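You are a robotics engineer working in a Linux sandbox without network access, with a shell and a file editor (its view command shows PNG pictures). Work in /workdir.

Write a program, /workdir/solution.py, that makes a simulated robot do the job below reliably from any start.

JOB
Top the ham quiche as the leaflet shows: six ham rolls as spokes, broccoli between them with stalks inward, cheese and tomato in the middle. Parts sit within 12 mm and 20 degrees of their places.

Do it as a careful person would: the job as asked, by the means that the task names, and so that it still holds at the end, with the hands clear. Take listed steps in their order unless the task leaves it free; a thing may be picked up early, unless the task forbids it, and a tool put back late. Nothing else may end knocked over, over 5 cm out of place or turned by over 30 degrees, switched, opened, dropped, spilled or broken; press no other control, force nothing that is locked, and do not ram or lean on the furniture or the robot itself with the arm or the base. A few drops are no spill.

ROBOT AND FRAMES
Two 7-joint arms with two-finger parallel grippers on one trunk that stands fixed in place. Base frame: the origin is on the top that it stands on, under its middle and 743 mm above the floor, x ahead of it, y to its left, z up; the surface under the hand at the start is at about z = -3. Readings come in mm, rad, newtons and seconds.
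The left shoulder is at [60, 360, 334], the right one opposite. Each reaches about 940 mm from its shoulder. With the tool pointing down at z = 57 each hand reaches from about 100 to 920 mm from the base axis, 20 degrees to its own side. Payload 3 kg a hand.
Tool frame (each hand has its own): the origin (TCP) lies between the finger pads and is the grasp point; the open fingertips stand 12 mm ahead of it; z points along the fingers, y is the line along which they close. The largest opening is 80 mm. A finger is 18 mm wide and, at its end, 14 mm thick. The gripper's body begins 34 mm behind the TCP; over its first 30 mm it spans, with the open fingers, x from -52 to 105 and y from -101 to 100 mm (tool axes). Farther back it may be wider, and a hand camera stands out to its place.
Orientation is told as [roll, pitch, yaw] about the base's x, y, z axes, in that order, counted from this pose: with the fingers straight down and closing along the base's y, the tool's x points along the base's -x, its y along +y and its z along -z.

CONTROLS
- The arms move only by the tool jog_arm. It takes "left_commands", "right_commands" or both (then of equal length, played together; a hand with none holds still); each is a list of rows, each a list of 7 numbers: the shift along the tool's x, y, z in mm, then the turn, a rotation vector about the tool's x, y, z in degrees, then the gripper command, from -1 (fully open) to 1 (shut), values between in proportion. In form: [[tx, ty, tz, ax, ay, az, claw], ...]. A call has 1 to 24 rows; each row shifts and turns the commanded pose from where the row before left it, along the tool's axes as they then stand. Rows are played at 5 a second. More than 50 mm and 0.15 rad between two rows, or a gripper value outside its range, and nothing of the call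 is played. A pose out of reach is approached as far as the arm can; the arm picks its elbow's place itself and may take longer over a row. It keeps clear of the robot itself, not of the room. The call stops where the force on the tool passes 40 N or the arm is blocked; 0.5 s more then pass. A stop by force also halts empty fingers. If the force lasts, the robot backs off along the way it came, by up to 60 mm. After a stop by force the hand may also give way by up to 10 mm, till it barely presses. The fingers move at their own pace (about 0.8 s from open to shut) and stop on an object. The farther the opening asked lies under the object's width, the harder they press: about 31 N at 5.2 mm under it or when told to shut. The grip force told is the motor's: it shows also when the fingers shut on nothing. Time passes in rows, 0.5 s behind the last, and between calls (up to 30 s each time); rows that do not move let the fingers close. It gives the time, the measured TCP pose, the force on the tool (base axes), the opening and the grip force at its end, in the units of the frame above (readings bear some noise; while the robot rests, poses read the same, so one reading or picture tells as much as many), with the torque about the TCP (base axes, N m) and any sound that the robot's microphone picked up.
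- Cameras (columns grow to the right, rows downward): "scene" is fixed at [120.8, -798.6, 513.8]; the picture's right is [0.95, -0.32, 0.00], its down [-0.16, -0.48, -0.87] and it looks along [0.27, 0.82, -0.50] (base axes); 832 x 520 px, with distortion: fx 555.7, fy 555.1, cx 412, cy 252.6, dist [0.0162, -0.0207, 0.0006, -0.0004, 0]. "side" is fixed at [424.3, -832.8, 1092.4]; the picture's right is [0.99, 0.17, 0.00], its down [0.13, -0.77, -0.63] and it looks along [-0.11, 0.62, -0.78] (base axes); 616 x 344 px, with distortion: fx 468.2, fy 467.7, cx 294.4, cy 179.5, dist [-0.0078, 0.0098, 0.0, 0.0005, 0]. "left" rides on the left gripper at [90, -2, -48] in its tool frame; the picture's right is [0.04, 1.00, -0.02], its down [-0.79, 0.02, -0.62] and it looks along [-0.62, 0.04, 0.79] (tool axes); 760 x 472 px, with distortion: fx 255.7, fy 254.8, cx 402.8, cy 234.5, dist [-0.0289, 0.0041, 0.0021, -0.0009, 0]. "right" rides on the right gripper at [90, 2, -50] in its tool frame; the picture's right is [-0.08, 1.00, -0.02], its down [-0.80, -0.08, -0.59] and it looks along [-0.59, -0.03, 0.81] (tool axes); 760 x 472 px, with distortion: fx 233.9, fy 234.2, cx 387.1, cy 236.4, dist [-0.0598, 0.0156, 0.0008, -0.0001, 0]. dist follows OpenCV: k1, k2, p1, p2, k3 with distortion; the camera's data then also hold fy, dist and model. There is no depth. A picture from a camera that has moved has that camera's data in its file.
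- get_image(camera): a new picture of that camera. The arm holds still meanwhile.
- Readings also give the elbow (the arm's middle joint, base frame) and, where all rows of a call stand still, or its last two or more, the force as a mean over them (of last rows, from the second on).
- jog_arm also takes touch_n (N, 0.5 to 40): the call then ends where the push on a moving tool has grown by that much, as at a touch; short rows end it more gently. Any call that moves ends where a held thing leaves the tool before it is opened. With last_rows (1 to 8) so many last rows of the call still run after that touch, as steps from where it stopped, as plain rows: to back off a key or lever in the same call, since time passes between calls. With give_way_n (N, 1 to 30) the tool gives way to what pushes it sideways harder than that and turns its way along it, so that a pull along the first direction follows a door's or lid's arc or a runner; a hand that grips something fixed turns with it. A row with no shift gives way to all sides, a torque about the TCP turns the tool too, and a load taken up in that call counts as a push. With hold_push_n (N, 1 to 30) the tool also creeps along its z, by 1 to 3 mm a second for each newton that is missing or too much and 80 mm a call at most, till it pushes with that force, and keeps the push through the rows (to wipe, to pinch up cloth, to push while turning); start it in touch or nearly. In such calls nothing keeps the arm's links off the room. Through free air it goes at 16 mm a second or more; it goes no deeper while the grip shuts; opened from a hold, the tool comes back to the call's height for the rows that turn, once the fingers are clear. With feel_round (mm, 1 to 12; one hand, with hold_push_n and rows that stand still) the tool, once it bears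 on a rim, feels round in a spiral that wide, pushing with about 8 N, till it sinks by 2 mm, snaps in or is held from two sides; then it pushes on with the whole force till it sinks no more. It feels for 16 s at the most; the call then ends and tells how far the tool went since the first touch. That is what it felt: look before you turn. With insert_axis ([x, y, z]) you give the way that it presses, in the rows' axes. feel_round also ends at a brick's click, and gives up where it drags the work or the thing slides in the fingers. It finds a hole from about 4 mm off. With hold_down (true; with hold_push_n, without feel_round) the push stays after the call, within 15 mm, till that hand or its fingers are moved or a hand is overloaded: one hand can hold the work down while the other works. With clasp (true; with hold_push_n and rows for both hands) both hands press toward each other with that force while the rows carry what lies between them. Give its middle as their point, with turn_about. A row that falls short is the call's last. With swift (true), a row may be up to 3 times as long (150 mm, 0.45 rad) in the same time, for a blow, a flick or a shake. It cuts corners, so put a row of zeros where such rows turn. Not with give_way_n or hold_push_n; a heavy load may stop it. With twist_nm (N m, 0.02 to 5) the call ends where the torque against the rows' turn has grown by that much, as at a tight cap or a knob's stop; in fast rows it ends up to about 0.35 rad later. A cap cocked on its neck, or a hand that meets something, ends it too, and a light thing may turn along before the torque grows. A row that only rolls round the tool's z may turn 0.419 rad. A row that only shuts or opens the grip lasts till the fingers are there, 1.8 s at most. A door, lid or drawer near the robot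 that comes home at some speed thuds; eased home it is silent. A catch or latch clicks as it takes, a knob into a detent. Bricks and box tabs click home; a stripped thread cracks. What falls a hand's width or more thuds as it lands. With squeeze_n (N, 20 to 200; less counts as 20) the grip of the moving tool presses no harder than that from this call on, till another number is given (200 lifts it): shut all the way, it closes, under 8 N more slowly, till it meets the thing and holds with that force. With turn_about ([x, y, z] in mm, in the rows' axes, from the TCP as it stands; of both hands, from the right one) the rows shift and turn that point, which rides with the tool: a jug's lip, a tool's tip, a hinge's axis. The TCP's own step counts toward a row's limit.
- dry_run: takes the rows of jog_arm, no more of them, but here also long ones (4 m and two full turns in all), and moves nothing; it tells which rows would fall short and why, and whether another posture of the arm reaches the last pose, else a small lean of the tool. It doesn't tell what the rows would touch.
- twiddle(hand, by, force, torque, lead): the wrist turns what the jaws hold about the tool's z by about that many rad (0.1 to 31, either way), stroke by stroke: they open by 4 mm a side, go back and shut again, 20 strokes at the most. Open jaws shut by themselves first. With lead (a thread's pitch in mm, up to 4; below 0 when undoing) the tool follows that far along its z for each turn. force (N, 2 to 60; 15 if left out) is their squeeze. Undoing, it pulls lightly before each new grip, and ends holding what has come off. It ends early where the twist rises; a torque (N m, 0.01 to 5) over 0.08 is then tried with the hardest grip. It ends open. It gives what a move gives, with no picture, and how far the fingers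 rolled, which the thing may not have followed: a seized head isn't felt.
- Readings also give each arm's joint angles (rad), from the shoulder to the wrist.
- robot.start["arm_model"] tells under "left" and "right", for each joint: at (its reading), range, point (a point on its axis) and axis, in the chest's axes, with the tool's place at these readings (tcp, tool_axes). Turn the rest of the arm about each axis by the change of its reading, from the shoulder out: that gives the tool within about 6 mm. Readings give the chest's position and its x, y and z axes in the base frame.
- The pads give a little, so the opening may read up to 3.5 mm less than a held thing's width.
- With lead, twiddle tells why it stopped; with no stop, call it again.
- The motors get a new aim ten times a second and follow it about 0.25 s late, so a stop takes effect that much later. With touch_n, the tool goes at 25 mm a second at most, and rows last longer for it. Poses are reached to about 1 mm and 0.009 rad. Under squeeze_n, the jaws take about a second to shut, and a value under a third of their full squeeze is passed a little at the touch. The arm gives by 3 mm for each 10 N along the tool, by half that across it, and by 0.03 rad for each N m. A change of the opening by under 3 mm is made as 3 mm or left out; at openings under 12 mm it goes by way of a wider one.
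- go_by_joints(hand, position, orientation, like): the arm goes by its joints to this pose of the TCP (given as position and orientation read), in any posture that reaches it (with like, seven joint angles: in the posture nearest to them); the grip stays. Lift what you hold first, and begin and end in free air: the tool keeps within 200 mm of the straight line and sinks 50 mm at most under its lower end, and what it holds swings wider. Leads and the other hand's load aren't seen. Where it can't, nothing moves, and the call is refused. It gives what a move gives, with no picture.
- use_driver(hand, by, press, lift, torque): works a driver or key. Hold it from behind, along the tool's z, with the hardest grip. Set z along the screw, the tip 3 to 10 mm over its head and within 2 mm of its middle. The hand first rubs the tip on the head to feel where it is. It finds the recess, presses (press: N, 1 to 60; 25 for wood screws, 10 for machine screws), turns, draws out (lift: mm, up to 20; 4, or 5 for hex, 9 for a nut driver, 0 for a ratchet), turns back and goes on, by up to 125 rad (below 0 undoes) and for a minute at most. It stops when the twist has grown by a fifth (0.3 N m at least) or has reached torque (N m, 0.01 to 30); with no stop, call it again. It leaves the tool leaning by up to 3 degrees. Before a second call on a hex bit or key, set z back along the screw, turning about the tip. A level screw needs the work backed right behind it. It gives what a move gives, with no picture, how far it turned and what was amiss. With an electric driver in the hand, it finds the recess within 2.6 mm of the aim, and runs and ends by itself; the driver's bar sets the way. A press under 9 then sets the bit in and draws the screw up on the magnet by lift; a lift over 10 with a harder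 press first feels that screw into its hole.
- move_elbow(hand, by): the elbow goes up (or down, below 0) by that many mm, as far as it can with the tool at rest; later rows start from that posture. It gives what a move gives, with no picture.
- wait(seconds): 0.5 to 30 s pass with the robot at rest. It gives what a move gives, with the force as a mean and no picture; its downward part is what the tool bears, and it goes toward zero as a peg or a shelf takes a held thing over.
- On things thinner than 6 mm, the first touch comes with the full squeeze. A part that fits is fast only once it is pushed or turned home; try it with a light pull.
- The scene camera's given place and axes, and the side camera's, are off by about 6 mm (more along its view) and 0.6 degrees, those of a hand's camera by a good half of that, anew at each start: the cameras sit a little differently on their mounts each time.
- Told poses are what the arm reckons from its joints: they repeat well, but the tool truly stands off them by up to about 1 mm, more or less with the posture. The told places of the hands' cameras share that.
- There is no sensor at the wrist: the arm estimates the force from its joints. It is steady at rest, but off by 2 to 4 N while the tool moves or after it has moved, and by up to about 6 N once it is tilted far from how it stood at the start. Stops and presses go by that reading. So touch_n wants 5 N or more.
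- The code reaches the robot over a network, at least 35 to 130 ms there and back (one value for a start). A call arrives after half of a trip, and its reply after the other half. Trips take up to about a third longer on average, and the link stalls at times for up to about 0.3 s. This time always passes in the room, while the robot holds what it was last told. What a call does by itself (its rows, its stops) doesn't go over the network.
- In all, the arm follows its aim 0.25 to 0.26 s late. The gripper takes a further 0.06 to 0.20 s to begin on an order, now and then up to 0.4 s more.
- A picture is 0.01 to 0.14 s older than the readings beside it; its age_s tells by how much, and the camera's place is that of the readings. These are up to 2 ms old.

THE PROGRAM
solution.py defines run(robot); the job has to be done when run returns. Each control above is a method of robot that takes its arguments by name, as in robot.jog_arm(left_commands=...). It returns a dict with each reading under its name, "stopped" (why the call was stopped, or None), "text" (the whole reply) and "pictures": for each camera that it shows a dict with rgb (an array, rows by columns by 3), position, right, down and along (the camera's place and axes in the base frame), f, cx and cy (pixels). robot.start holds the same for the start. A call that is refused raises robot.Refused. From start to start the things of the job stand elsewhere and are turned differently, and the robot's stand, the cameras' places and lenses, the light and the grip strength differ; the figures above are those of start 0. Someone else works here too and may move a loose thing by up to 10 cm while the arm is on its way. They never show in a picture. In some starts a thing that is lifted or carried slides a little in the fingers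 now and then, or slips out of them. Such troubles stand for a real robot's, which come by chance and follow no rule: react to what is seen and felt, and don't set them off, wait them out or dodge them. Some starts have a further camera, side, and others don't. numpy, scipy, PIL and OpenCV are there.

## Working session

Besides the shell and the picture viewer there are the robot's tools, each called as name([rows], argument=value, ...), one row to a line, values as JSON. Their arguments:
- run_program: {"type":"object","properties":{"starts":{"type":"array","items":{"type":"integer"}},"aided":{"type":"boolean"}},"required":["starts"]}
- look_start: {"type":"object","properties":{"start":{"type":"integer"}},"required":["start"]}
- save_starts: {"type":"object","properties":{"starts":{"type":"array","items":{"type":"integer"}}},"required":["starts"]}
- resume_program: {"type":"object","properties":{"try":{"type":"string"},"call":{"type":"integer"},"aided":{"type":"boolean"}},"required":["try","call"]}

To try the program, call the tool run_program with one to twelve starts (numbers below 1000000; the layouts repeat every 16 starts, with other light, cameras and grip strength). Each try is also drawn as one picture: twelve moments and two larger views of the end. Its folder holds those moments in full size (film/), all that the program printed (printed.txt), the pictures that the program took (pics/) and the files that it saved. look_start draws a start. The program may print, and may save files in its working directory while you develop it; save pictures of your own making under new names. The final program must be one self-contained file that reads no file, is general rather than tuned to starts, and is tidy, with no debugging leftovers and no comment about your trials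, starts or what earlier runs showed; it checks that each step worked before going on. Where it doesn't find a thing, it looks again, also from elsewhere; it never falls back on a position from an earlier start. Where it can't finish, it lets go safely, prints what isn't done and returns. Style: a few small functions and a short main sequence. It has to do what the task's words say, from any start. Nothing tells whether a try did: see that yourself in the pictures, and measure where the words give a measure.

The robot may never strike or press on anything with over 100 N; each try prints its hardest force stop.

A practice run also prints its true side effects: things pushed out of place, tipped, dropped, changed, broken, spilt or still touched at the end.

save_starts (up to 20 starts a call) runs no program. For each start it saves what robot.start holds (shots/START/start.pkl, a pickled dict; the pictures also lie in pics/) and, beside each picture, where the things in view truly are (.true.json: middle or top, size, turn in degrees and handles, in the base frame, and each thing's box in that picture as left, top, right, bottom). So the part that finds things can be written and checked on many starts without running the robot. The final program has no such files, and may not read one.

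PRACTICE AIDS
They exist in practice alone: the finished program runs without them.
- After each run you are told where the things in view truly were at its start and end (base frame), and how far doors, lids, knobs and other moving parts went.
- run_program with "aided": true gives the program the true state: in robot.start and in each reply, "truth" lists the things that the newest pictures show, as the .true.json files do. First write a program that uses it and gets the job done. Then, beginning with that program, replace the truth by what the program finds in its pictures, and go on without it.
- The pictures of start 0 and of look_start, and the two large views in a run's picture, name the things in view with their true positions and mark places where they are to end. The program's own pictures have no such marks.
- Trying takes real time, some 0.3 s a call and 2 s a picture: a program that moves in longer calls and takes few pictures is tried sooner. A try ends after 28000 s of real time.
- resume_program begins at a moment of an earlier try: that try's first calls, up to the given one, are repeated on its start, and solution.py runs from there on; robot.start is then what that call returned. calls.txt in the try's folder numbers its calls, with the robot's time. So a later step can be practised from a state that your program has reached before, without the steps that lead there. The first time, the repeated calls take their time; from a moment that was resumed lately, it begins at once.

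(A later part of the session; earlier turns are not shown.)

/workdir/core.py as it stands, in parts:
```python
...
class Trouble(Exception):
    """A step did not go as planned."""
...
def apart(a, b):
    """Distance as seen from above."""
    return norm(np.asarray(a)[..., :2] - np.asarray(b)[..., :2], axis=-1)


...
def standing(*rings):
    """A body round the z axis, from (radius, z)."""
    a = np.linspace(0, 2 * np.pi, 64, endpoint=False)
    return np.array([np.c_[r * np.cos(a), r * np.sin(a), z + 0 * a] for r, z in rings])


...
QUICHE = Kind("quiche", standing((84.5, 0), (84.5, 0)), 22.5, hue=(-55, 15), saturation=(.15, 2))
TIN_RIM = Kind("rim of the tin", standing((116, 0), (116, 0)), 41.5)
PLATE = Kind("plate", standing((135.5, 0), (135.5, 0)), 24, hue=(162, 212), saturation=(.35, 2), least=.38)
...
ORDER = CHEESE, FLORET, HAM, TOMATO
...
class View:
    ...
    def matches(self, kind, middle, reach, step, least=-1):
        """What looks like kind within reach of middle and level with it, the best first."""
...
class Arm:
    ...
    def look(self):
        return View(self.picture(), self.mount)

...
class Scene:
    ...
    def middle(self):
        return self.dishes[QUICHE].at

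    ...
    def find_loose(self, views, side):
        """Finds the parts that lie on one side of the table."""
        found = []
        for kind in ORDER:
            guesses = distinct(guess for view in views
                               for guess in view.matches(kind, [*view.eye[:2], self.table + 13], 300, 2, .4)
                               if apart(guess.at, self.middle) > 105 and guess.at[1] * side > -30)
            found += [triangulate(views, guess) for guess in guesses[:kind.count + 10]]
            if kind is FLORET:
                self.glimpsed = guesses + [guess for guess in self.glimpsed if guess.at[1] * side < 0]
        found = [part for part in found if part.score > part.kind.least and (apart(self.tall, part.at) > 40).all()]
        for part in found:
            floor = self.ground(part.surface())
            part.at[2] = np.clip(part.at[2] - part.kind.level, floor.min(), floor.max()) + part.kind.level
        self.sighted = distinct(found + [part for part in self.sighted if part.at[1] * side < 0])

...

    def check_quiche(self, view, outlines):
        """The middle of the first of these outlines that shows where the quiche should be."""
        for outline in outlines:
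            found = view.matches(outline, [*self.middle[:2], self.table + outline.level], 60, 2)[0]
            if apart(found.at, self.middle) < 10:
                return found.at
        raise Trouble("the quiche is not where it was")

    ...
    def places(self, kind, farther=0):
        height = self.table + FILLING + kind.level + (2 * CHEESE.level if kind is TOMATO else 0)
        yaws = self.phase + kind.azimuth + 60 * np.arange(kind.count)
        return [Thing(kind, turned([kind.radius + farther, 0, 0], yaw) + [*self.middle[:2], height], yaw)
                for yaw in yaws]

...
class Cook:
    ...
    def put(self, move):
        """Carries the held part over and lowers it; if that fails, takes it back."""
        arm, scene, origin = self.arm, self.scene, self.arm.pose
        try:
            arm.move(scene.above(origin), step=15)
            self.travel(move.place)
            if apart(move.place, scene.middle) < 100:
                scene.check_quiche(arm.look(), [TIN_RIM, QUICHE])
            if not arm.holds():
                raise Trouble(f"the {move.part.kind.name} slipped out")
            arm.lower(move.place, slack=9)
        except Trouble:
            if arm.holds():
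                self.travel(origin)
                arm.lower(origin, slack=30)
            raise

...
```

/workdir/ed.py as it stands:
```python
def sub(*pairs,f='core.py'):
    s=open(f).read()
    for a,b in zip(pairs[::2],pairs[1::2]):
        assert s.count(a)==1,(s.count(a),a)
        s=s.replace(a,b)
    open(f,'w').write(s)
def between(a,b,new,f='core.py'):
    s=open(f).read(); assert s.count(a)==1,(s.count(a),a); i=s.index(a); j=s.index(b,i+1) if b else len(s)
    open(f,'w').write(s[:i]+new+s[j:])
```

```bash
cd /workdir; cat ed.py; cat devtail.py; cat mkresume.py; ls; ls runs 2>/dev/null | tail
```

```text
def sub(*pairs,f='core.py'):
    s=open(f).read()
    for a,b in zip(pairs[::2],pairs[1::2]):
        assert s.count(a)==1,(s.count(a),a)
        s=s.replace(a,b)
    open(f,'w').write(s)
def between(a,b,new,f='core.py'):
    s=open(f).read(); assert s.count(a)==1,(s.count(a),a); i=s.index(a); j=s.index(b,i+1) if b else len(s)
    open(f,'w').write(s[:i]+new+s[j:])


# ======== development logging only ========
import pickle as _pk, time as _time, traceback as _tb
_log=open('log.txt','w'); _dry=open('dry.txt','w'); _SN={}; _D=[]; _S={'truth':None,'clock':0,'tag':''}
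def P(*a): print('%5.0f'%_S['clock'],*a,file=_log,flush=True)
def print_(*a): P('PRINT',*a)
def _r(x,n=1): return np.round(np.array(x,float),n).tolist()
def _t(p): return '%s%s%.0f(%.2f)'%('B' if p.kind is BOARD else p.kind.name[0],str(_r(p.at)).replace(' ',''),p.yaw,p.score)
def _wrap(c,n,before=None,after=None):
    f=getattr(c,n)
    def g(*a,**k):
        if before: before(*a,**k)
        try: r=f(*a,**k)
        except Trouble as e:
            if not hasattr(e,'seen'): e.seen=1; P('TROUBLE in',n,str(e)[:70],(_r(a[1][-1],0),_r(a[0].pose,0),_r(a[0].read('joint angles'),2),a[0].reply['text'].split('elbow')[-1].split('\n')[1][:200]) if 'short' in str(e) else '')
            raise
        if after: after(r,*a,**k)
        return r
    setattr(c,n,g)
class _Robot:
    def __init__(s,r): s.r=r; s.start=r.start; s.Refused=r.Refused; s.dry=0; s.n=0
    def __getattr__(s,n):
        def call(**k):
            r=getattr(s.r,n)(**k); s.n+=1; _S['clock']=r.get('clock',_S['clock']) or _S['clock']; _S['n']=s.n
            if n=='dry_run':
                s.dry+=1; _S['dry']=r['text']
                if 'every row is in reach' not in r['text']: print(s.n,len(list(k.values())[0]),_S.get('way'),r['text'][:400].replace('\n',' '),file=_dry,flush=True)
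            if n=='get_image':
                _S['truth']=r.get('truth'); p=dict(r['pictures'][k['camera']]); p['rgb']=cv2.imencode('.jpg',p['rgb'],[cv2.IMWRITE_JPEG_QUALITY,97,cv2.IMWRITE_JPEG_SAMPLING_FACTOR,cv2.IMWRITE_JPEG_SAMPLING_FACTOR_444])[1]
                _D.append(dict(arm=k['camera'],tag=_S['tag'],pic=p,truth=_S['truth'],clock=_S['clock']))
            if n=='jog_arm' and 'sound' in r['text'].lower(): P('SOUND',[l for l in r['text'].split('\n') if 'sound' in l.lower()])
            return r
        return call
def _tag(t): return lambda *a,**k:_S.update(tag=t)
def _laid(r,sc,v):
    o=[]
    for p in sc.laid:
        q=min(sc.places(p.kind),key=lambda q:apart(q.at,p.at)); e=turned(p.at-q.at,-q.yaw)
        o.append('%s%.0f:%.1f,%.1f,%.0f(%.2f)'%(p.kind.name[0],q.yaw,e[0],e[1],wrap(p.yaw-q.yaw,p.kind.period),p.score))
    P('laid',_r(sc.middle[:2]),*o)
_wrap(Cook,'survey_pictures',_tag('survey'),lambda *a:_S.update(tag='calib')); _wrap(Cook,'inspect',_tag('inspect')); _wrap(Cook,'put',_tag('put'))
_wrap(Cook,'pick',lambda c,m:(_S.update(tag='pick'),P('MOVE call',_S['n'],c.arm.name,_t(m.part),tuple(m.hold.grip)[:2],tuple(_r(m.hold[1:])),'room %.1f'%m.pick_room,'->',_r(m.place,0),'room %.1f'%m.place_room)),
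      lambda r,c,m:P('  grip',c.arm.opening,c.arm.read('grip_width'),c.arm.read('grip_force')))
_wrap(Scene,'find_laid',None,_laid)
_wrap(Scene,'find_loose',None,lambda r,sc,v,side:P('loose',side,*[_t(p) for p in list(sc.dishes.values())+sc.loose if p.at[1]*side>0]))
_wrap(Arm,'lower',None,lambda r,a,pose,**k:P('  low',_r(pose),'err',_r(a.read('position')-pose[:3]),'F',_r(a.read('wrist_force')),'w',a.read('grip_width'),a.read('grip_force'),'J',_r(a.read('joint angles'))))
_wrap(Arm,'straighten',lambda a,p:_S.update(j=(_r(a.read('joint angles')),_S['clock'])),lambda r,a,p:P('  straight',*_S['j'],_r(a.read('joint angles')),a.reply['stopped'])); _wrap(Arm,'jog'); _wrap(Cook,'slide',lambda c,d,g:P('SLIDE call',_S['n'],_t(d),len(g),'goals',_r(g[:1])),lambda r,*a:P('slid',r))
_wrap(Cook,'set_up',None,lambda r,c:P('set up call',_S['n'],'table %.1f'%c.scene.table,'tall',len(c.scene.tall),[_r(a.mount) for a in c.arms]))
def _snap(c,*a):
    sc=c.scene; f=lambda L:[(p.kind.name,p.at.tolist(),float(p.yaw),float(p.score)) for p in L]
    _SN[_S.get('n',0)]=dict(dishes=f(sc.dishes.values()),loose=f(sc.loose),laid=f(sc.laid),phase=float(sc.phase),stands={k.name:_r(v) for k,v in c.stands.items()},glimpsed=f(sc.glimpsed),arm=c.arm.name,opening=c.arm.opening)
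_wrap(Cook,'step',_snap)
_wrap(Arm,'reaches',lambda a,w:_S.update(way=(a.name,_r(w[min(8,len(w)-1)],0),_r(w[-1],0))))
_plan=Cook.plan
def plan(c,arm,part,targets,risk):
    d=arm.robot.dry; t=_time.process_time(); m=_plan(c,arm,part,targets,risk)
    if (not m and arm.robot.dry>d) or arm.robot.dry-d>4 or (m and risk>8): P('plan',arm.name,_t(part),len(targets),'targets risk',risk,bool(m),arm.robot.dry-d,'dry %.0fs'%(_time.process_time()-t),'' if m else _S['dry'][22:90])
    return m
Cook.plan=plan
_run=run; _init=Cook.__init__
def _keep(c,r): _init(c,r); _S['cook']=c
Cook.__init__=_keep
def run(robot):
    t=_time.time()
    try: _run(_Robot(robot))
    except Exception: P(_tb.format_exc()); raise
    finally:
        c=_S['cook']; P('END real %.0fs cpu %.0fs'%(_time.time()-t,_time.process_time()))
        _pk.dump(dict(D=_D,mount={a.name:a.mount for a in c.arms},table=c.scene.table,tall=c.scene.tall,snaps=_SN),open('dev.pkl','wb'))
# python3 mkresume.py run call [body.py]: solution.py that resumes from the snapshot at or before call
import sys,pickle,glob,numpy as np
R=pickle.load(open(glob.glob(f'runs/{sys.argv[1]}*')[0]+'/dev.pkl','rb'))
n=max(k for k in R['snaps'] if k<=int(sys.argv[2])); print('resume at call',n)
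s=open('core.py').read()+open('devtail.py').read()+f'''
def _restore(c):
    s={R['snaps'][n]!r}; sc=c.scene; K={{k.name:k for k in ORDER+(QUICHE,PLATE,BOARD)}}
    f=lambda L:[Thing(K[n],np.array(a),y,q) for n,a,y,q in L]
    sc.table={float(R['table'])}; sc.tall=np.array({R['tall'].round(1).tolist()}); sc.phase=s['phase']
    sc.dishes={{d.kind:d for d in f(s['dishes'])}}; sc.sighted=f(s['loose']); sc.laid=f(s['laid']); sc.glimpsed=f(s.get('glimpsed',[]))
    for k,v in s.get('stands',{{}}).items(): c.stands[K[k]]=list(np.array(v))
    for a in c.arms:
        a.mount=np.array({ {k:v.tolist() for k,v in R['mount'].items()} }[a.name])
        if a.name==s['arm']: c.arm=a; a.opening=s['opening']
Cook.set_up=_restore
'''
if len(sys.argv)>3: s+=open(sys.argv[3]).read()
open('solution.py','w').write(s)
a.png
above.png
b.png
bias.py
c1.py
c2.py
c3.py
core.py
core_021.py
core_024.py
core_040.py
devtail.py
dry.txt
dv.py
e1.pkl
e1.py
e2.py
e3.py
e4.py
e5.py
e6.py
e7.py
e8.py
e_a.py
ed.py
gr.py
layouts.pkl
lg.sh
lib0.py
lib1.py
lib2.py
log.txt
m0.png
m1.png
m2.png
m3.png
mkresume.py
mont.py
off.py
pics
prep.py
q.py
q2.py
runs
see.py
shots
solution.py
start0
t1.py
t2.py
tt2.py
tt_head.py
v1.png
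037_start5
037_start7
037_start8
038_start5
039_start11
039_start4
039_start5
039_start8
040_start4
040_start5
```

```bash
cd /workdir && cat > /tmp/e.py <<'EOF'
import sys; sys.path.insert(0,'/workdir')
from ed import *
between('''    def check_quiche(self, view, outlines):''','''        for kind in ORDER:
            guesses = view.matches(kind, [*self.middle[:2], self.places(kind)''','''    def find_outline(self, view, outline, reach):
        return view.matches(outline, [*self.middle[:2], self.table + outline.level], reach, 2)[0]

    def check_quiche(self, view):
        if all(apart(self.find_outline(view, outline, 60).at, self.middle) > 10 for outline in (TIN_RIM, QUICHE)):
            raise Trouble("the quiche is not where it was")

    def follow_quiche(self, view):
        rim = self.find_outline(view, TIN_RIM, 110)
        moved = apart(rim.at, self.middle) > 10
        if rim.score > TIN_RIM.least or not moved:
            self.middle[:2] = rim.at[:2]
        if moved:
            raise Trouble("the quiche is not where it was")

    def find_laid(self, view):
        self.follow_quiche(view)
        self.laid = []
''')
sub('''standing((116, 0), (116, 0)), 41.5)''','''standing((116, 0), (116, 0)), 41.5, least=.5)''',
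'''scene.check_quiche(arm.look(), [TIN_RIM, QUICHE])''','''scene.check_quiche(arm.look())''')
EOF
python3 /tmp/e.py && diff core_040.py core.py; awk 'length>120' core.py | wc -l; python3 -m pyflakes core.py 2>&1 | head; cat core.py devtail.py > solution.py
```

```text
128c128
< TIN_RIM = Kind("rim of the tin", standing((116, 0), (116, 0)), 41.5)
---
> TIN_RIM = Kind("rim of the tin", standing((116, 0), (116, 0)), 41.5, least=.5)
502,508c502,515
<     def check_quiche(self, view, outlines):
<         """The middle of the first of these outlines that shows where the quiche should be."""
<         for outline in outlines:
<             found = view.matches(outline, [*self.middle[:2], self.table + outline.level], 60, 2)[0]
<             if apart(found.at, self.middle) < 10:
<                 return found.at
<         raise Trouble("the quiche is not where it was")
---
>     def find_outline(self, view, outline, reach):
>         return view.matches(outline, [*self.middle[:2], self.table + outline.level], reach, 2)[0]
> 
>     def check_quiche(self, view):
>         if all(apart(self.find_outline(view, outline, 60).at, self.middle) > 10 for outline in (TIN_RIM, QUICHE)):
>             raise Trouble("the quiche is not where it was")
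> 
>     def follow_quiche(self, view):
>         rim = self.find_outline(view, TIN_RIM, 110)
>         moved = apart(rim.at, self.middle) > 10
>         if rim.score > TIN_RIM.least or not moved:
>             self.middle[:2] = rim.at[:2]
>         if moved:
>             raise Trouble("the quiche is not where it was")
511c518,519
<         self.middle[:2], self.laid = self.check_quiche(view, [TIN_RIM])[:2], []
---
>         self.follow_quiche(view)
>         self.laid = []
810c818
<                 scene.check_quiche(arm.look(), [TIN_RIM, QUICHE])
---
>                 scene.check_quiche(arm.look())
0
python3.13: No module named pyflakes
```

run_program(starts=[208,209,210,211,212,213,214,215,216,217,218,219], aided=false)

```text
start 208: the program ran to its end; ended at 1249 s after 741 calls; force stops 0; side effects: none; picture: runs/041_start208/film.png
truly, at the start (base frame, mm): ham quiche middle [319.0, 38.0, 21.0], turned -94.0 degrees; broccoli floret middle [218.0, 446.0, 6.0], turned -37.0 degrees; broccoli floret middle [256.0, 342.0, 10.0], turned 97.0 degrees; broccoli floret middle [291.0, 257.0, 10.0], turned -69.0 degrees; broccoli floret middle [348.0, 337.0, 10.0], turned 173.0 degrees; broccoli floret middle [340.0, 272.0, 10.0], turned 31.0 degrees; ham roll middle [281.0, -192.0, 15.0], turned -155.0 degrees; ham roll middle [286.0, -252.0, 15.0], turned -172.0 degrees; ham roll middle [290.0, -299.0, 15.0], turned 171.0 degrees; ham roll middle [356.0, -150.0, 15.0], turned -159.0 degrees; ham roll middle [367.0, -205.0, 15.0], turned 83.0 degrees; ham roll middle [359.0, -263.0, 15.0], turned 172.0 degrees; goat cheese round middle [371.0, -354.0, 14.0], turned -142.0 degrees; cherry tomato half middle [193.0, -373.0, 6.0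], turned -118.0 degrees; quiche leaflet middle [583.0, 21.0, 130.0], turned -88.0 degrees; window handle middle [795.0, -437.0, 484.0], turned to 0.0 degrees (shut 0.0, open 90.0)
truly, at the end (base frame, mm): ham quiche middle [319.0, 38.0, 21.0], turned -94.0 degrees; broccoli floret middle [257.0, 36.0, 32.0], turned -178.0 degrees; broccoli floret middle [382.0, 38.0, 32.0], turned 0.0 degrees; broccoli floret middle [289.0, -18.0, 32.0], turned -119.0 degrees; broccoli floret middle [352.0, -17.0, 32.0], turned -61.0 degrees; broccoli floret middle [351.0, 93.0, 32.0], turned 60.0 degrees; broccoli floret middle [292.0, 87.0, 32.0], turned 118.0 degrees; ham roll middle [371.0, 9.0, 31.0], turned -30.0 degrees; ham roll middle [369.0, 66.0, 31.0], turned -149.0 degrees; ham roll middle [321.0, -18.0, 31.0], turned -90.0 degrees; ham roll middle [269.0, 8.0, 31.0], turned -150.0 degrees; ham roll middle [271.0, 66.0, 31.0], turned 150.0 degrees; ham roll middle [319.0, 93.0, 31.0], turned -90.0 degrees; goat cheese round middle [319.0, 36.0, 30.0], turned -81.0 degrees; cherry tomato half middle [320.0, 37.0, 45.0], turned 1.0 degrees; small juice bottle middle [349.0, 701.0, 49.0], turned 93.0 degrees
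truly, parts that move: window handle turns from 0 (shut) to 90 (open) degrees: 0 at the start, 0 to 0 on the way, 0 at the end
cheese round: the cheese round is not where it was; looking again
The quiche is topped.

start 209: the program ran to its end; ended at 970 s after 556 calls; force stops 0; side effects: none; picture: runs/041_start209/film.png
truly, at the start (base frame, mm): ham quiche middle [367.0, 87.0, 16.0], turned -104.0 degrees; broccoli floret middle [408.0, 410.0, 5.0], turned 77.0 degrees; broccoli floret middle [342.0, 388.0, 5.0], turned -164.0 degrees; broccoli floret middle [358.0, 323.0, 5.0], turned -69.0 degrees; broccoli floret middle [464.0, 376.0, 5.0], turned 136.0 degrees; broccoli floret middle [423.0, 344.0, 5.0], turned -89.0 degrees; broccoli floret middle [432.0, 278.0, 5.0], turned 46.0 degrees; ham roll middle [218.0, -96.0, 10.0], turned 103.0 degrees; ham roll middle [210.0, -156.0, 10.0], turned -3.0 degrees; ham roll middle [203.0, -224.0, 10.0], turned 121.0 degrees; ham roll middle [320.0, -131.0, 10.0], turned -63.0 degrees; ham roll middle [290.0, -165.0, 10.0], turned 121.0 degrees; ham roll middle [274.0, -245.0, 10.0], turned -133.0 degrees; goat cheese round middle [247.0, -302.0, 9.0], turned 82.0 degrees; cherry tomato half middle [166.0, -210.0, 11.0], turned 115.0 degrees; quiche leaflet middle [620.0, 104.0, 125.0], turned -102.0 degrees
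truly, at the end (base frame, mm): ham quiche middle [367.0, 87.0, 16.0], turned -104.0 degrees; broccoli floret middle [335.0, 143.0, 27.0], turned 121.0 degrees; broccoli floret middle [304.0, 88.0, 27.0], turned -178.0 degrees; broccoli floret middle [334.0, 32.0, 27.0], turned -120.0 degrees; broccoli floret middle [398.0, 140.0, 27.0], turned 61.0 degrees; broccoli floret middle [398.0, 34.0, 27.0], turned -60.0 degrees; broccoli floret middle [429.0, 87.0, 27.0], turned 4.0 degrees; ham roll middle [318.0, 60.0, 26.0], turned 30.0 degrees; ham roll middle [368.0, 33.0, 26.0], turned 90.0 degrees; ham roll middle [416.0, 59.0, 26.0], turned 150.0 degrees; ham roll middle [416.0, 116.0, 26.0], turned -150.0 degrees; ham roll middle [319.0, 115.0, 26.0], turned 149.0 degrees; ham roll middle [367.0, 143.0, 26.0], turned -90.0 degrees; goat cheese round middle [367.0, 88.0, 25.0], turned 116.0 degrees; cherry tomato half middle [365.0, 86.0, 40.0], turned 112.0 degrees; small salt pot middle [397.0, 781.0, 19.0], turned 77.0 degrees
truly, parts that move: window handle turns from 0 (shut) to 90 (open) degrees: 0 at the start, 0 to 0 on the way, 0 at the end
broccoli floret: the fingers got no proper hold of the broccoli floret; looking again
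ham roll: the fingers got no proper hold of the ham roll; looking again
The quiche is topped.

start 210: the program ran to its end; ended at 1035 s after 577 calls; force stops 0; side effects: none; picture: runs/041_start210/film.png
truly, at the start (base frame, mm): ham quiche middle [342.0, -118.0, 22.0], turned -76.0 degrees; broccoli floret middle [279.0, 236.0, 11.0], turned 85.0 degrees; broccoli floret middle [222.0, 211.0, 11.0], turned -103.0 degrees; broccoli floret middle [272.0, 134.0, 11.0], turned -121.0 degrees; broccoli floret middle [329.0, 257.0, 11.0], turned -149.0 degrees; broccoli floret middle [341.0, 192.0, 11.0], turned 16.0 degrees; broccoli floret middle [316.0, 132.0, 11.0], turned 17.0 degrees; ham roll middle [307.0, -287.0, 17.0], turned -177.0 degrees; ham roll middle [282.0, -353.0, 17.0], turned -165.0 degrees; ham roll middle [309.0, -398.0, 17.0], turned 177.0 degrees; ham roll middle [391.0, -296.0, 17.0], turned 175.0 degrees; ham roll middle [375.0, -346.0, 17.0], turned -94.0 degrees; ham roll middle [376.0, -396.0, 17.0], turned -169.0 degrees; goat cheese round middle [274.0, -488.0, 15.0], turned 160.0 degrees; cherry tomato half middle [210.0, -316.0, 7.0], turned -105.0 degrees; quiche leaflet middle [607.0, -89.0, 131.0], turned -90.0 degrees
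truly, at the end (base frame, mm): ham quiche middle [342.0, -118.0, 22.0], turned -76.0 degrees; broccoli floret middle [311.0, -65.0, 33.0], turned 119.0 degrees; broccoli floret middle [375.0, -173.0, 33.0], turned -60.0 degrees; broccoli floret middle [312.0, -174.0, 33.0], turned -120.0 degrees; broccoli floret middle [278.0, -119.0, 33.0], turned -178.0 degrees; broccoli floret middle [376.0, -65.0, 33.0], turned 59.0 degrees; broccoli floret middle [406.0, -120.0, 33.0], turned 0.0 degrees; ham roll middle [295.0, -146.0, 33.0], turned -150.0 degrees; ham roll middle [343.0, -63.0, 33.0], turned -90.0 degrees; ham roll middle [342.0, -177.0, 33.0], turned -90.0 degrees; ham roll middle [394.0, -148.0, 33.0], turned -30.0 degrees; ham roll middle [296.0, -91.0, 33.0], turned -30.0 degrees; ham roll middle [389.0, -91.0, 33.0], turned -150.0 degrees; goat cheese round middle [342.0, -120.0, 31.0], turned 100.0 degrees; cherry tomato half middle [343.0, -118.0, 46.0], turned -46.0 degrees
broccoli floret: the fingers got no proper hold of the broccoli floret; looking again
tomato half: the left arm fell short; looking again
The quiche is topped.

start 211: the program ran to its end; ended at 1949 s after 1255 calls; force stops 0; side effects: none; picture: runs/041_start211/film.png
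truly, at the start (base frame, mm): ham quiche middle [361.0, -116.0, 14.0], turned -79.0 degrees; broccoli floret middle [190.0, 167.0, 3.0], turned -73.0 degrees; broccoli floret middle [233.0, 123.0, 3.0], turned 95.0 degrees; broccoli floret middle [247.0, 73.0, 3.0], turned 3.0 degrees; broccoli floret middle [249.0, 195.0, 3.0], turned -176.0 degrees; broccoli floret middle [278.0, 159.0, 3.0], turned -42.0 degrees; broccoli floret middle [329.0, 114.0, 3.0], turned -15.0 degrees; ham roll middle [319.0, -362.0, 8.0], turned -159.0 degrees; ham roll middle [343.0, -398.0, 8.0], turned 34.0 degrees; ham roll middle [341.0, -454.0, 8.0], turned 24.0 degrees; ham roll middle [429.0, -308.0, 8.0], turned -13.0 degrees; ham roll middle [438.0, -367.0, 8.0], turned 21.0 degrees; ham roll middle [451.0, -427.0, 8.0], turned -71.0 degrees; goat cheese round middle [498.0, -428.0, 7.0], turned -56.0 degrees; cherry tomato half middle [232.0, -375.0, -2.0], turned -164.0 degrees; quiche leaflet middle [604.0, -74.0, 123.0], turned -76.0 degrees
truly, at the end (base frame, mm): ham quiche middle [361.0, -116.0, 14.0], turned -79.0 degrees; broccoli floret middle [299.0, -115.0, 25.0], turned -179.0 degrees; broccoli floret middle [393.0, -60.0, 25.0], turned 59.0 degrees; broccoli floret middle [332.0, -61.0, 25.0], turned 116.0 degrees; broccoli floret middle [425.0, -115.0, 25.0], turned 0.0 degrees; broccoli floret middle [330.0, -169.0, 25.0], turned -121.0 degrees; broccoli floret middle [393.0, -171.0, 25.0], turned -59.0 degrees; ham roll middle [362.0, -171.0, 24.0], turned -91.0 degrees; ham roll middle [409.0, -87.0, 24.0], turned 30.0 degrees; ham roll middle [312.0, -143.0, 24.0], turned 30.0 degrees; ham roll middle [313.0, -86.0, 24.0], turned 150.0 degrees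; ham roll middle [411.0, -144.0, 24.0], turned 150.0 degrees; ham roll middle [411.0, -144.0, 39.0], turned -30.0 degrees; goat cheese round middle [361.0, -115.0, 23.0], turned 4.0 degrees; cherry tomato half middle [232.0, -375.0, -2.0], turned -164.0 degrees; small juice bottle middle [244.0, 547.0, 42.0], turned 104.0 degrees
ham roll: the ham roll is not where it was; looking again
ham roll: the ham roll is not where it was; looking again
ham roll: the ham roll is not where it was; looking again
ham roll: the ham roll is not where it was; looking again
ham roll: the ham roll is not where it was; looking again
ham roll: the ham roll is not where it was; looking again
ham roll: the ham roll is not where it was; looking again
ham roll: the ham roll is not where it was; looking again
ham roll: the ham roll is not where it was; looking again
ham roll: the ham roll is not where it was; looking again
ham roll: the ham roll is not where it was; looking again
ham roll: the ham roll is not where it was; looking again
ham roll: the ham roll is not where it was; looking again
ham roll: the ham roll is not where it was; looking again
ham roll: the ham roll is not where it was; looking again
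ham roll: stopped in row 14 (right hand): the force on the tool changed by as much as was asked; looking again
ham roll: the ham roll is not where it was; looking again
ham roll: the ham roll is not where it was; looking again
ham roll: the ham roll is not where it was; looking again
Not done: a ham roll could not be put in its place, and the later steps were left out

start 212: the program ran to its end; ended at 1035 s after 603 calls; force stops 0; side effects: none; picture: runs/041_start212/film.png
truly, at the start (base frame, mm): ham quiche middle [321.0, -19.0, 18.0], turned -103.0 degrees; broccoli floret middle [287.0, 344.0, 7.0], turned 105.0 degrees; broccoli floret middle [190.0, 360.0, 3.0], turned -58.0 degrees; broccoli floret middle [277.0, 241.0, 7.0], turned 138.0 degrees; broccoli floret middle [381.0, 483.0, 3.0], turned -64.0 degrees; broccoli floret middle [352.0, 305.0, 7.0], turned -28.0 degrees; broccoli floret middle [330.0, 246.0, 7.0], turned 135.0 degrees; ham roll middle [291.0, -187.0, 13.0], turned 157.0 degrees; ham roll middle [298.0, -242.0, 13.0], turned 3.0 degrees; ham roll middle [284.0, -297.0, 13.0], turned -162.0 degrees; ham roll middle [369.0, -183.0, 13.0], turned -53.0 degrees; ham roll middle [388.0, -231.0, 13.0], turned 16.0 degrees; ham roll middle [380.0, -297.0, 13.0], turned -123.0 degrees; goat cheese round middle [311.0, -432.0, 6.0], turned -46.0 degrees; cherry tomato half middle [231.0, -306.0, 8.0], turned 146.0 degrees; quiche leaflet middle [599.0, 88.0, 127.0], turned -87.0 degrees
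truly, at the end (base frame, mm): ham quiche middle [321.0, -18.0, 18.0], turned -103.0 degrees; broccoli floret middle [291.0, 37.0, 29.0], turned 119.0 degrees; broccoli floret middle [261.0, -18.0, 29.0], turned -178.0 degrees; broccoli floret middle [386.0, -19.0, 29.0], turned -1.0 degrees; broccoli floret middle [352.0, -74.0, 29.0], turned -61.0 degrees; broccoli floret middle [291.0, -74.0, 29.0], turned -118.0 degrees; broccoli floret middle [353.0, 35.0, 29.0], turned 59.0 degrees; ham roll middle [321.0, -74.0, 29.0], turned 90.0 degrees; ham roll middle [321.0, 39.0, 29.0], turned 90.0 degrees; ham roll middle [369.0, -45.0, 29.0], turned -30.0 degrees; ham roll middle [368.0, 9.0, 29.0], turned -150.0 degrees; ham roll middle [274.0, 8.0, 29.0], turned 150.0 degrees; ham roll middle [272.0, -45.0, 29.0], turned -150.0 degrees; goat cheese round middle [323.0, -20.0, 27.0], turned 132.0 degrees; cherry tomato half middle [323.0, -17.0, 42.0], turned -150.0 degrees; small juice bottle middle [332.0, 690.0, 46.0], turned 96.0 degrees
The quiche is topped.

start 213: the program ran to its end; ended at 1196 s after 776 calls; force stops 0; side effects: none; picture: runs/041_start213/film.png
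truly, at the start (base frame, mm): ham quiche middle [272.0, 147.0, 19.0], turned -123.0 degrees; broccoli floret middle [313.0, 499.0, 8.0], turned -68.0 degrees; broccoli floret middle [265.0, 434.0, 8.0], turned 45.0 degrees; broccoli floret middle [270.0, 385.0, 8.0], turned 16.0 degrees; broccoli floret middle [388.0, 480.0, 8.0], turned 106.0 degrees; broccoli floret middle [376.0, 400.0, 8.0], turned 88.0 degrees; broccoli floret middle [336.0, 363.0, 8.0], turned -172.0 degrees; ham roll middle [127.0, -57.0, 13.0], turned -25.0 degrees; ham roll middle [120.0, -104.0, 13.0], turned -15.0 degrees; ham roll middle [90.0, -153.0, 13.0], turned -10.0 degrees; ham roll middle [211.0, -51.0, 13.0], turned 157.0 degrees; ham roll middle [209.0, -106.0, 13.0], turned 10.0 degrees; ham roll middle [184.0, -168.0, 13.0], turned 50.0 degrees; goat cheese round middle [10.0, -243.0, 8.0], turned -159.0 degrees; cherry tomato half middle [58.0, -72.0, 10.0], turned -63.0 degrees; quiche leaflet middle [498.0, 68.0, 128.0], turned -104.0 degrees
truly, at the end (base frame, mm): ham quiche middle [273.0, 146.0, 19.0], turned -123.0 degrees; broccoli floret middle [242.0, 92.0, 30.0], turned -120.0 degrees; broccoli floret middle [333.0, 147.0, 30.0], turned 0.0 degrees; broccoli floret middle [302.0, 197.0, 30.0], turned 60.0 degrees; broccoli floret middle [240.0, 203.0, 30.0], turned 120.0 degrees; broccoli floret middle [305.0, 90.0, 30.0], turned -61.0 degrees; broccoli floret middle [206.0, 147.0, 30.0], turned 179.0 degrees; ham roll middle [272.0, 201.0, 29.0], turned -90.0 degrees; ham roll middle [321.0, 119.0, 29.0], turned 150.0 degrees; ham roll middle [272.0, 90.0, 29.0], turned 90.0 degrees; ham roll middle [321.0, 174.0, 29.0], turned 30.0 degrees; ham roll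 middle [225.0, 173.0, 29.0], turned 150.0 degrees; ham roll middle [223.0, 118.0, 29.0], turned 30.0 degrees; goat cheese round middle [272.0, 148.0, 28.0], turned 169.0 degrees; cherry tomato half middle [272.0, 146.0, 43.0], turned -28.0 degrees; window handle middle [565.0, -439.0, 482.0], turned to 0.0 degrees (shut 0.0, open 90.0)
truly, parts that move: window handle turns from 0 (shut) to 90 (open) degrees: 0 at the start, 0 to 0 on the way, 0 at the end
broccoli floret: the fingers got no proper hold of the broccoli floret; looking again
The quiche is topped.

start 214: the program ran to its end; ended at 839 s after 473 calls; force stops 0; side effects: none; picture: runs/041_start214/film.png
truly, at the start (base frame, mm): ham quiche middle [335.0, 27.0, 16.0], turned -102.0 degrees; broccoli floret middle [202.0, 446.0, 1.0], turned 123.0 degrees; broccoli floret middle [314.0, 353.0, 5.0], turned -79.0 degrees; broccoli floret middle [313.0, 258.0, 5.0], turned 178.0 degrees; broccoli floret middle [393.0, 339.0, 5.0], turned 86.0 degrees; broccoli floret middle [393.0, 289.0, 5.0], turned 49.0 degrees; broccoli floret middle [367.0, 246.0, 5.0], turned -80.0 degrees; ham roll middle [213.0, -170.0, 10.0], turned -142.0 degrees; ham roll middle [210.0, -222.0, 10.0], turned 168.0 degrees; ham roll middle [196.0, -260.0, 10.0], turned -2.0 degrees; ham roll middle [299.0, -174.0, 10.0], turned -68.0 degrees; ham roll middle [296.0, -226.0, 10.0], turned -178.0 degrees; ham roll middle [294.0, -287.0, 10.0], turned 67.0 degrees; goat cheese round middle [321.0, -332.0, 9.0], turned -66.0 degrees; cherry tomato half middle [205.0, -358.0, 10.0], turned 158.0 degrees; quiche leaflet middle [565.0, 10.0, 125.0], turned -94.0 degrees
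truly, at the end (base frame, mm): ham quiche middle [335.0, 27.0, 16.0], turned -102.0 degrees; broccoli floret middle [398.0, 28.0, 27.0], turned -1.0 degrees; broccoli floret middle [304.0, -27.0, 27.0], turned -120.0 degrees; broccoli floret middle [272.0, 29.0, 27.0], turned 178.0 degrees; broccoli floret middle [368.0, 83.0, 27.0], turned 60.0 degrees; broccoli floret middle [305.0, 81.0, 27.0], turned 120.0 degrees; broccoli floret middle [367.0, -29.0, 27.0], turned -61.0 degrees; ham roll middle [335.0, -27.0, 26.0], turned -90.0 degrees; ham roll middle [384.0, -2.0, 26.0], turned -30.0 degrees; ham roll middle [384.0, 55.0, 26.0], turned 30.0 degrees; ham roll middle [335.0, 83.0, 26.0], turned -90.0 degrees; ham roll middle [288.0, 55.0, 26.0], turned -30.0 degrees; ham roll middle [288.0, 0.0, 26.0], turned 30.0 degrees; goat cheese round middle [335.0, 27.0, 25.0], turned -126.0 degrees; cherry tomato half middle [335.0, 28.0, 39.0], turned -142.0 degrees; small salt pot middle [254.0, 714.0, 18.0], turned 86.0 degrees
The quiche is topped.

start 215: the program ran to its end; ended at 1142 s after 624 calls; force stops 0; side effects: none; picture: runs/041_start215/film.png
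truly, at the start (base frame, mm): ham quiche middle [247.0, -143.0, 18.0], turned -67.0 degrees; broccoli floret middle [64.0, 212.0, 3.0], turned -93.0 degrees; broccoli floret middle [129.0, 158.0, 7.0], turned -152.0 degrees; broccoli floret middle [187.0, 85.0, 7.0], turned 83.0 degrees; broccoli floret middle [223.0, 206.0, 7.0], turned 159.0 degrees; broccoli floret middle [207.0, 171.0, 7.0], turned -176.0 degrees; broccoli floret middle [242.0, 126.0, 7.0], turned -64.0 degrees; ham roll middle [261.0, -323.0, 12.0], turned -128.0 degrees; ham roll middle [284.0, -373.0, 12.0], turned -116.0 degrees; ham roll middle [284.0, -437.0, 12.0], turned -171.0 degrees; ham roll middle [356.0, -309.0, 12.0], turned -1.0 degrees; ham roll middle [340.0, -360.0, 12.0], turned 123.0 degrees; ham roll middle [353.0, -418.0, 12.0], turned 179.0 degrees; goat cheese round middle [263.0, -537.0, 11.0], turned 137.0 degrees; cherry tomato half middle [210.0, -456.0, 2.0], turned 116.0 degrees; quiche leaflet middle [529.0, -161.0, 127.0], turned -86.0 degrees
truly, at the end (base frame, mm): ham quiche middle [247.0, -143.0, 18.0], turned -67.0 degrees; broccoli floret middle [183.0, -143.0, 29.0], turned -180.0 degrees; broccoli floret middle [215.0, -88.0, 29.0], turned 121.0 degrees; broccoli floret middle [280.0, -89.0, 29.0], turned 60.0 degrees; broccoli floret middle [279.0, -200.0, 29.0], turned -51.0 degrees; broccoli floret middle [309.0, -139.0, 29.0], turned -3.0 degrees; broccoli floret middle [215.0, -197.0, 29.0], turned -119.0 degrees; ham roll middle [247.0, -86.0, 28.0], turned -90.0 degrees; ham roll middle [247.0, -199.0, 28.0], turned -90.0 degrees; ham roll middle [295.0, -172.0, 28.0], turned 150.0 degrees; ham roll middle [196.0, -114.0, 28.0], turned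 -30.0 degrees; ham roll middle [200.0, -171.0, 28.0], turned 30.0 degrees; ham roll middle [295.0, -116.0, 28.0], turned -150.0 degrees; goat cheese round middle [247.0, -145.0, 27.0], turned -73.0 degrees; cherry tomato half middle [246.0, -144.0, 41.0], turned -153.0 degrees; brunch leaflet middle [318.0, 757.0, 127.0], turned -76.0 degrees
broccoli floret: the fingers got no proper hold of the broccoli floret; looking again
The quiche is topped.

start 216: the program ran to its end; ended at 969 s after 545 calls; force stops 0; side effects: floret broken; picture: runs/041_start216/film.png
truly, at the start (base frame, mm): ham quiche middle [339.0, -103.0, 22.0], turned -82.0 degrees; broccoli floret middle [280.0, 240.0, 11.0], turned -65.0 degrees; broccoli floret middle [164.0, 246.0, 7.0], turned 66.0 degrees; broccoli floret middle [313.0, 62.0, 7.0], turned 135.0 degrees; broccoli floret middle [320.0, 270.0, 11.0], turned -44.0 degrees; broccoli floret middle [273.0, 195.0, 11.0], turned -153.0 degrees; broccoli floret middle [336.0, 125.0, 11.0], turned -100.0 degrees; ham roll middle [315.0, -306.0, 17.0], turned -145.0 degrees; ham roll middle [321.0, -388.0, 17.0], turned 90.0 degrees; ham roll middle [371.0, -415.0, 17.0], turned -153.0 degrees; ham roll middle [394.0, -275.0, 17.0], turned -105.0 degrees; ham roll middle [422.0, -334.0, 17.0], turned 11.0 degrees; ham roll middle [446.0, -388.0, 17.0], turned -31.0 degrees; goat cheese round middle [338.0, -515.0, 12.0], turned -57.0 degrees; cherry tomato half middle [240.0, -369.0, 7.0], turned -59.0 degrees; ham board middle [395.0, -385.0, 4.0], turned -66.0 degrees
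truly, at the end (base frame, mm): ham quiche middle [340.0, -104.0, 22.0], turned -82.0 degrees; broccoli floret middle [308.0, -159.0, 33.0], turned -121.0 degrees; broccoli floret middle [372.0, -48.0, 33.0], turned 59.0 degrees; broccoli floret middle [309.0, -48.0, 33.0], turned 118.0 degrees; broccoli floret middle [370.0, -157.0, 33.0], turned -64.0 degrees; broccoli floret middle [404.0, -104.0, 33.0], turned 2.0 degrees; broccoli floret middle [279.0, -105.0, 33.0], turned -180.0 degrees; ham roll middle [340.0, -46.0, 33.0], turned -90.0 degrees; ham roll middle [289.0, -75.0, 33.0], turned 150.0 degrees; ham roll middle [386.0, -77.0, 33.0], turned -150.0 degrees; ham roll middle [341.0, -162.0, 33.0], turned -90.0 degrees; ham roll middle [391.0, -133.0, 33.0], turned 150.0 degrees; ham roll middle [289.0, -132.0, 33.0], turned 30.0 degrees; goat cheese round middle [341.0, -104.0, 31.0], turned 5.0 degrees; cherry tomato half middle [340.0, -102.0, 46.0], turned 1.0 degrees; small juice bottle middle [301.0, 596.0, 50.0], turned 99.0 degrees
The quiche is topped.

start 217: the program ran to its end; ended at 838 s after 488 calls; force stops 0; side effects: none; picture: runs/041_start217/film.png
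truly, at the start (base frame, mm): ham quiche middle [362.0, 74.0, 23.0], turned -89.0 degrees; broccoli floret middle [404.0, 526.0, 8.0], turned -177.0 degrees; broccoli floret middle [329.0, 388.0, 12.0], turned 20.0 degrees; broccoli floret middle [349.0, 345.0, 12.0], turned 163.0 degrees; broccoli floret middle [391.0, 443.0, 12.0], turned 56.0 degrees; broccoli floret middle [432.0, 387.0, 12.0], turned 94.0 degrees; broccoli floret middle [414.0, 324.0, 12.0], turned -107.0 degrees; ham roll middle [222.0, -105.0, 17.0], turned -14.0 degrees; ham roll middle [224.0, -156.0, 17.0], turned -26.0 degrees; ham roll middle [180.0, -195.0, 17.0], turned 157.0 degrees; ham roll middle [317.0, -121.0, 17.0], turned -18.0 degrees; ham roll middle [304.0, -176.0, 17.0], turned 24.0 degrees; ham roll middle [299.0, -222.0, 17.0], turned 161.0 degrees; goat cheese round middle [286.0, -310.0, 16.0], turned 42.0 degrees; cherry tomato half middle [237.0, -241.0, 17.0], turned -174.0 degrees; quiche leaflet middle [586.0, -1.0, 132.0], turned -105.0 degrees
truly, at the end (base frame, mm): ham quiche middle [362.0, 74.0, 23.0], turned -89.0 degrees; broccoli floret middle [393.0, 20.0, 34.0], turned -60.0 degrees; broccoli floret middle [425.0, 75.0, 34.0], turned -3.0 degrees; broccoli floret middle [330.0, 128.0, 34.0], turned 120.0 degrees; broccoli floret middle [297.0, 75.0, 34.0], turned 180.0 degrees; broccoli floret middle [391.0, 127.0, 34.0], turned 52.0 degrees; broccoli floret middle [330.0, 19.0, 34.0], turned -119.0 degrees; ham roll middle [313.0, 102.0, 33.0], turned -30.0 degrees; ham roll middle [361.0, 21.0, 33.0], turned 90.0 degrees; ham roll middle [361.0, 132.0, 33.0], turned 90.0 degrees; ham roll middle [410.0, 47.0, 33.0], turned 149.0 degrees;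 ham roll middle [409.0, 103.0, 33.0], turned 29.0 degrees; ham roll middle [314.0, 48.0, 33.0], turned -150.0 degrees; goat cheese round middle [361.0, 73.0, 32.0], turned 162.0 degrees; cherry tomato half middle [362.0, 74.0, 46.0], turned -145.0 degrees; small salt pot middle [383.0, 775.0, 25.0], turned 78.0 degrees
truly, parts that move: window handle turns from 0 (shut) to 90 (open) degrees: 0 at the start, 0 to 0 on the way, 0 at the end
The quiche is topped.

start 218: the program ran to its end; ended at 929 s after 507 calls; force stops 0; side effects: none; picture: runs/041_start218/film.png
truly, at the start (base frame, mm): ham quiche middle [320.0, -100.0, 20.0], turned -59.0 degrees; broccoli floret middle [217.0, 241.0, 9.0], turned 71.0 degrees; broccoli floret middle [202.0, 172.0, 9.0], turned -20.0 degrees; broccoli floret middle [218.0, 110.0, 9.0], turned -66.0 degrees; broccoli floret middle [301.0, 246.0, 9.0], turned 111.0 degrees; broccoli floret middle [279.0, 50.0, 5.0], turned -53.0 degrees; broccoli floret middle [314.0, 136.0, 9.0], turned 124.0 degrees; ham roll middle [309.0, -292.0, 14.0], turned 168.0 degrees; ham roll middle [321.0, -356.0, 14.0], turned 120.0 degrees; ham roll middle [325.0, -422.0, 14.0], turned 2.0 degrees; ham roll middle [413.0, -317.0, 14.0], turned 0.0 degrees; ham roll middle [408.0, -363.0, 14.0], turned -27.0 degrees; ham roll middle [402.0, -427.0, 14.0], turned 20.0 degrees; goat cheese round middle [407.0, -513.0, 13.0], turned 32.0 degrees; cherry tomato half middle [210.0, -394.0, 5.0], turned -79.0 degrees; quiche leaflet middle [577.0, -85.0, 129.0], turned -77.0 degrees
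truly, at the end (base frame, mm): ham quiche middle [320.0, -100.0, 20.0], turned -59.0 degrees; broccoli floret middle [350.0, -153.0, 31.0], turned -61.0 degrees; broccoli floret middle [289.0, -155.0, 31.0], turned -119.0 degrees; broccoli floret middle [258.0, -98.0, 31.0], turned -180.0 degrees; broccoli floret middle [384.0, -99.0, 31.0], turned -1.0 degrees; broccoli floret middle [291.0, -45.0, 31.0], turned 118.0 degrees; broccoli floret middle [348.0, -49.0, 31.0], turned 57.0 degrees; ham roll middle [320.0, -155.0, 30.0], turned -90.0 degrees; ham roll middle [366.0, -126.0, 30.0], turned 150.0 degrees; ham roll middle [275.0, -73.0, 30.0], turned 149.0 degrees; ham roll middle [369.0, -72.0, 30.0], turned 30.0 degrees; ham roll middle [271.0, -128.0, 30.0], turned 30.0 degrees; ham roll middle [321.0, -43.0, 30.0], turned 90.0 degrees; goat cheese round middle [321.0, -100.0, 29.0], turned 61.0 degrees; cherry tomato half middle [321.0, -98.0, 44.0], turned -48.0 degrees; small juice bottle middle [241.0, 579.0, 48.0], turned 101.0 degrees
broccoli floret: the broccoli floret is not where it was; looking again
The quiche is topped.

start 219: the program ran to its end; ended at 1017 s after 579 calls; force stops 0; side effects: none; picture: runs/041_start219/film.png
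truly, at the start (base frame, mm): ham quiche middle [331.0, 143.0, 21.0], turned 175.0 degrees; broccoli floret middle [281.0, 516.0, 10.0], turned -146.0 degrees; broccoli floret middle [298.0, 458.0, 10.0], turned -134.0 degrees; broccoli floret middle [303.0, 379.0, 10.0], turned -72.0 degrees; broccoli floret middle [379.0, 499.0, 10.0], turned 135.0 degrees; broccoli floret middle [341.0, 457.0, 10.0], turned -131.0 degrees; broccoli floret middle [377.0, 384.0, 10.0], turned 57.0 degrees; ham roll middle [305.0, -29.0, 15.0], turned -135.0 degrees; ham roll middle [276.0, -93.0, 15.0], turned -176.0 degrees; ham roll middle [275.0, -168.0, 15.0], turned 45.0 degrees; ham roll middle [368.0, -46.0, 15.0], turned -63.0 degrees; ham roll middle [347.0, -97.0, 15.0], turned 163.0 degrees; ham roll middle [375.0, -138.0, 15.0], turned 22.0 degrees; goat cheese round middle [373.0, -206.0, 14.0], turned -113.0 degrees; cherry tomato half middle [286.0, -214.0, 16.0], turned 60.0 degrees; quiche leaflet middle [588.0, 140.0, 130.0], turned -90.0 degrees
truly, at the end (base frame, mm): ham quiche middle [331.0, 143.0, 21.0], turned 175.0 degrees; broccoli floret middle [269.0, 144.0, 32.0], turned 178.0 degrees; broccoli floret middle [361.0, 197.0, 32.0], turned 57.0 degrees; broccoli floret middle [362.0, 90.0, 32.0], turned -58.0 degrees; broccoli floret middle [395.0, 143.0, 32.0], turned -1.0 degrees; broccoli floret middle [300.0, 196.0, 32.0], turned 120.0 degrees; broccoli floret middle [299.0, 89.0, 32.0], turned -120.0 degrees; ham roll middle [379.0, 170.0, 31.0], turned -151.0 degrees; ham roll middle [331.0, 197.0, 31.0], turned 90.0 degrees; ham roll middle [331.0, 88.0, 31.0], turned 90.0 degrees; ham roll middle [284.0, 171.0, 31.0], turned -30.0 degrees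; ham roll middle [379.0, 115.0, 31.0], turned 150.0 degrees; ham roll middle [282.0, 114.0, 31.0], turned 30.0 degrees; goat cheese round middle [331.0, 143.0, 30.0], turned -83.0 degrees; cherry tomato half middle [331.0, 143.0, 45.0], turned 60.0 degrees; small salt pot middle [224.0, 825.0, 23.0], turned 91.0 degrees
truly, parts that move: window handle turns from 0 (shut) to 90 (open) degrees: 0 at the start, 0 to 0 on the way, 0 at the end
broccoli floret: stopped in row 15 (left hand): the held thing left the tool; looking again
The quiche is topped.
```

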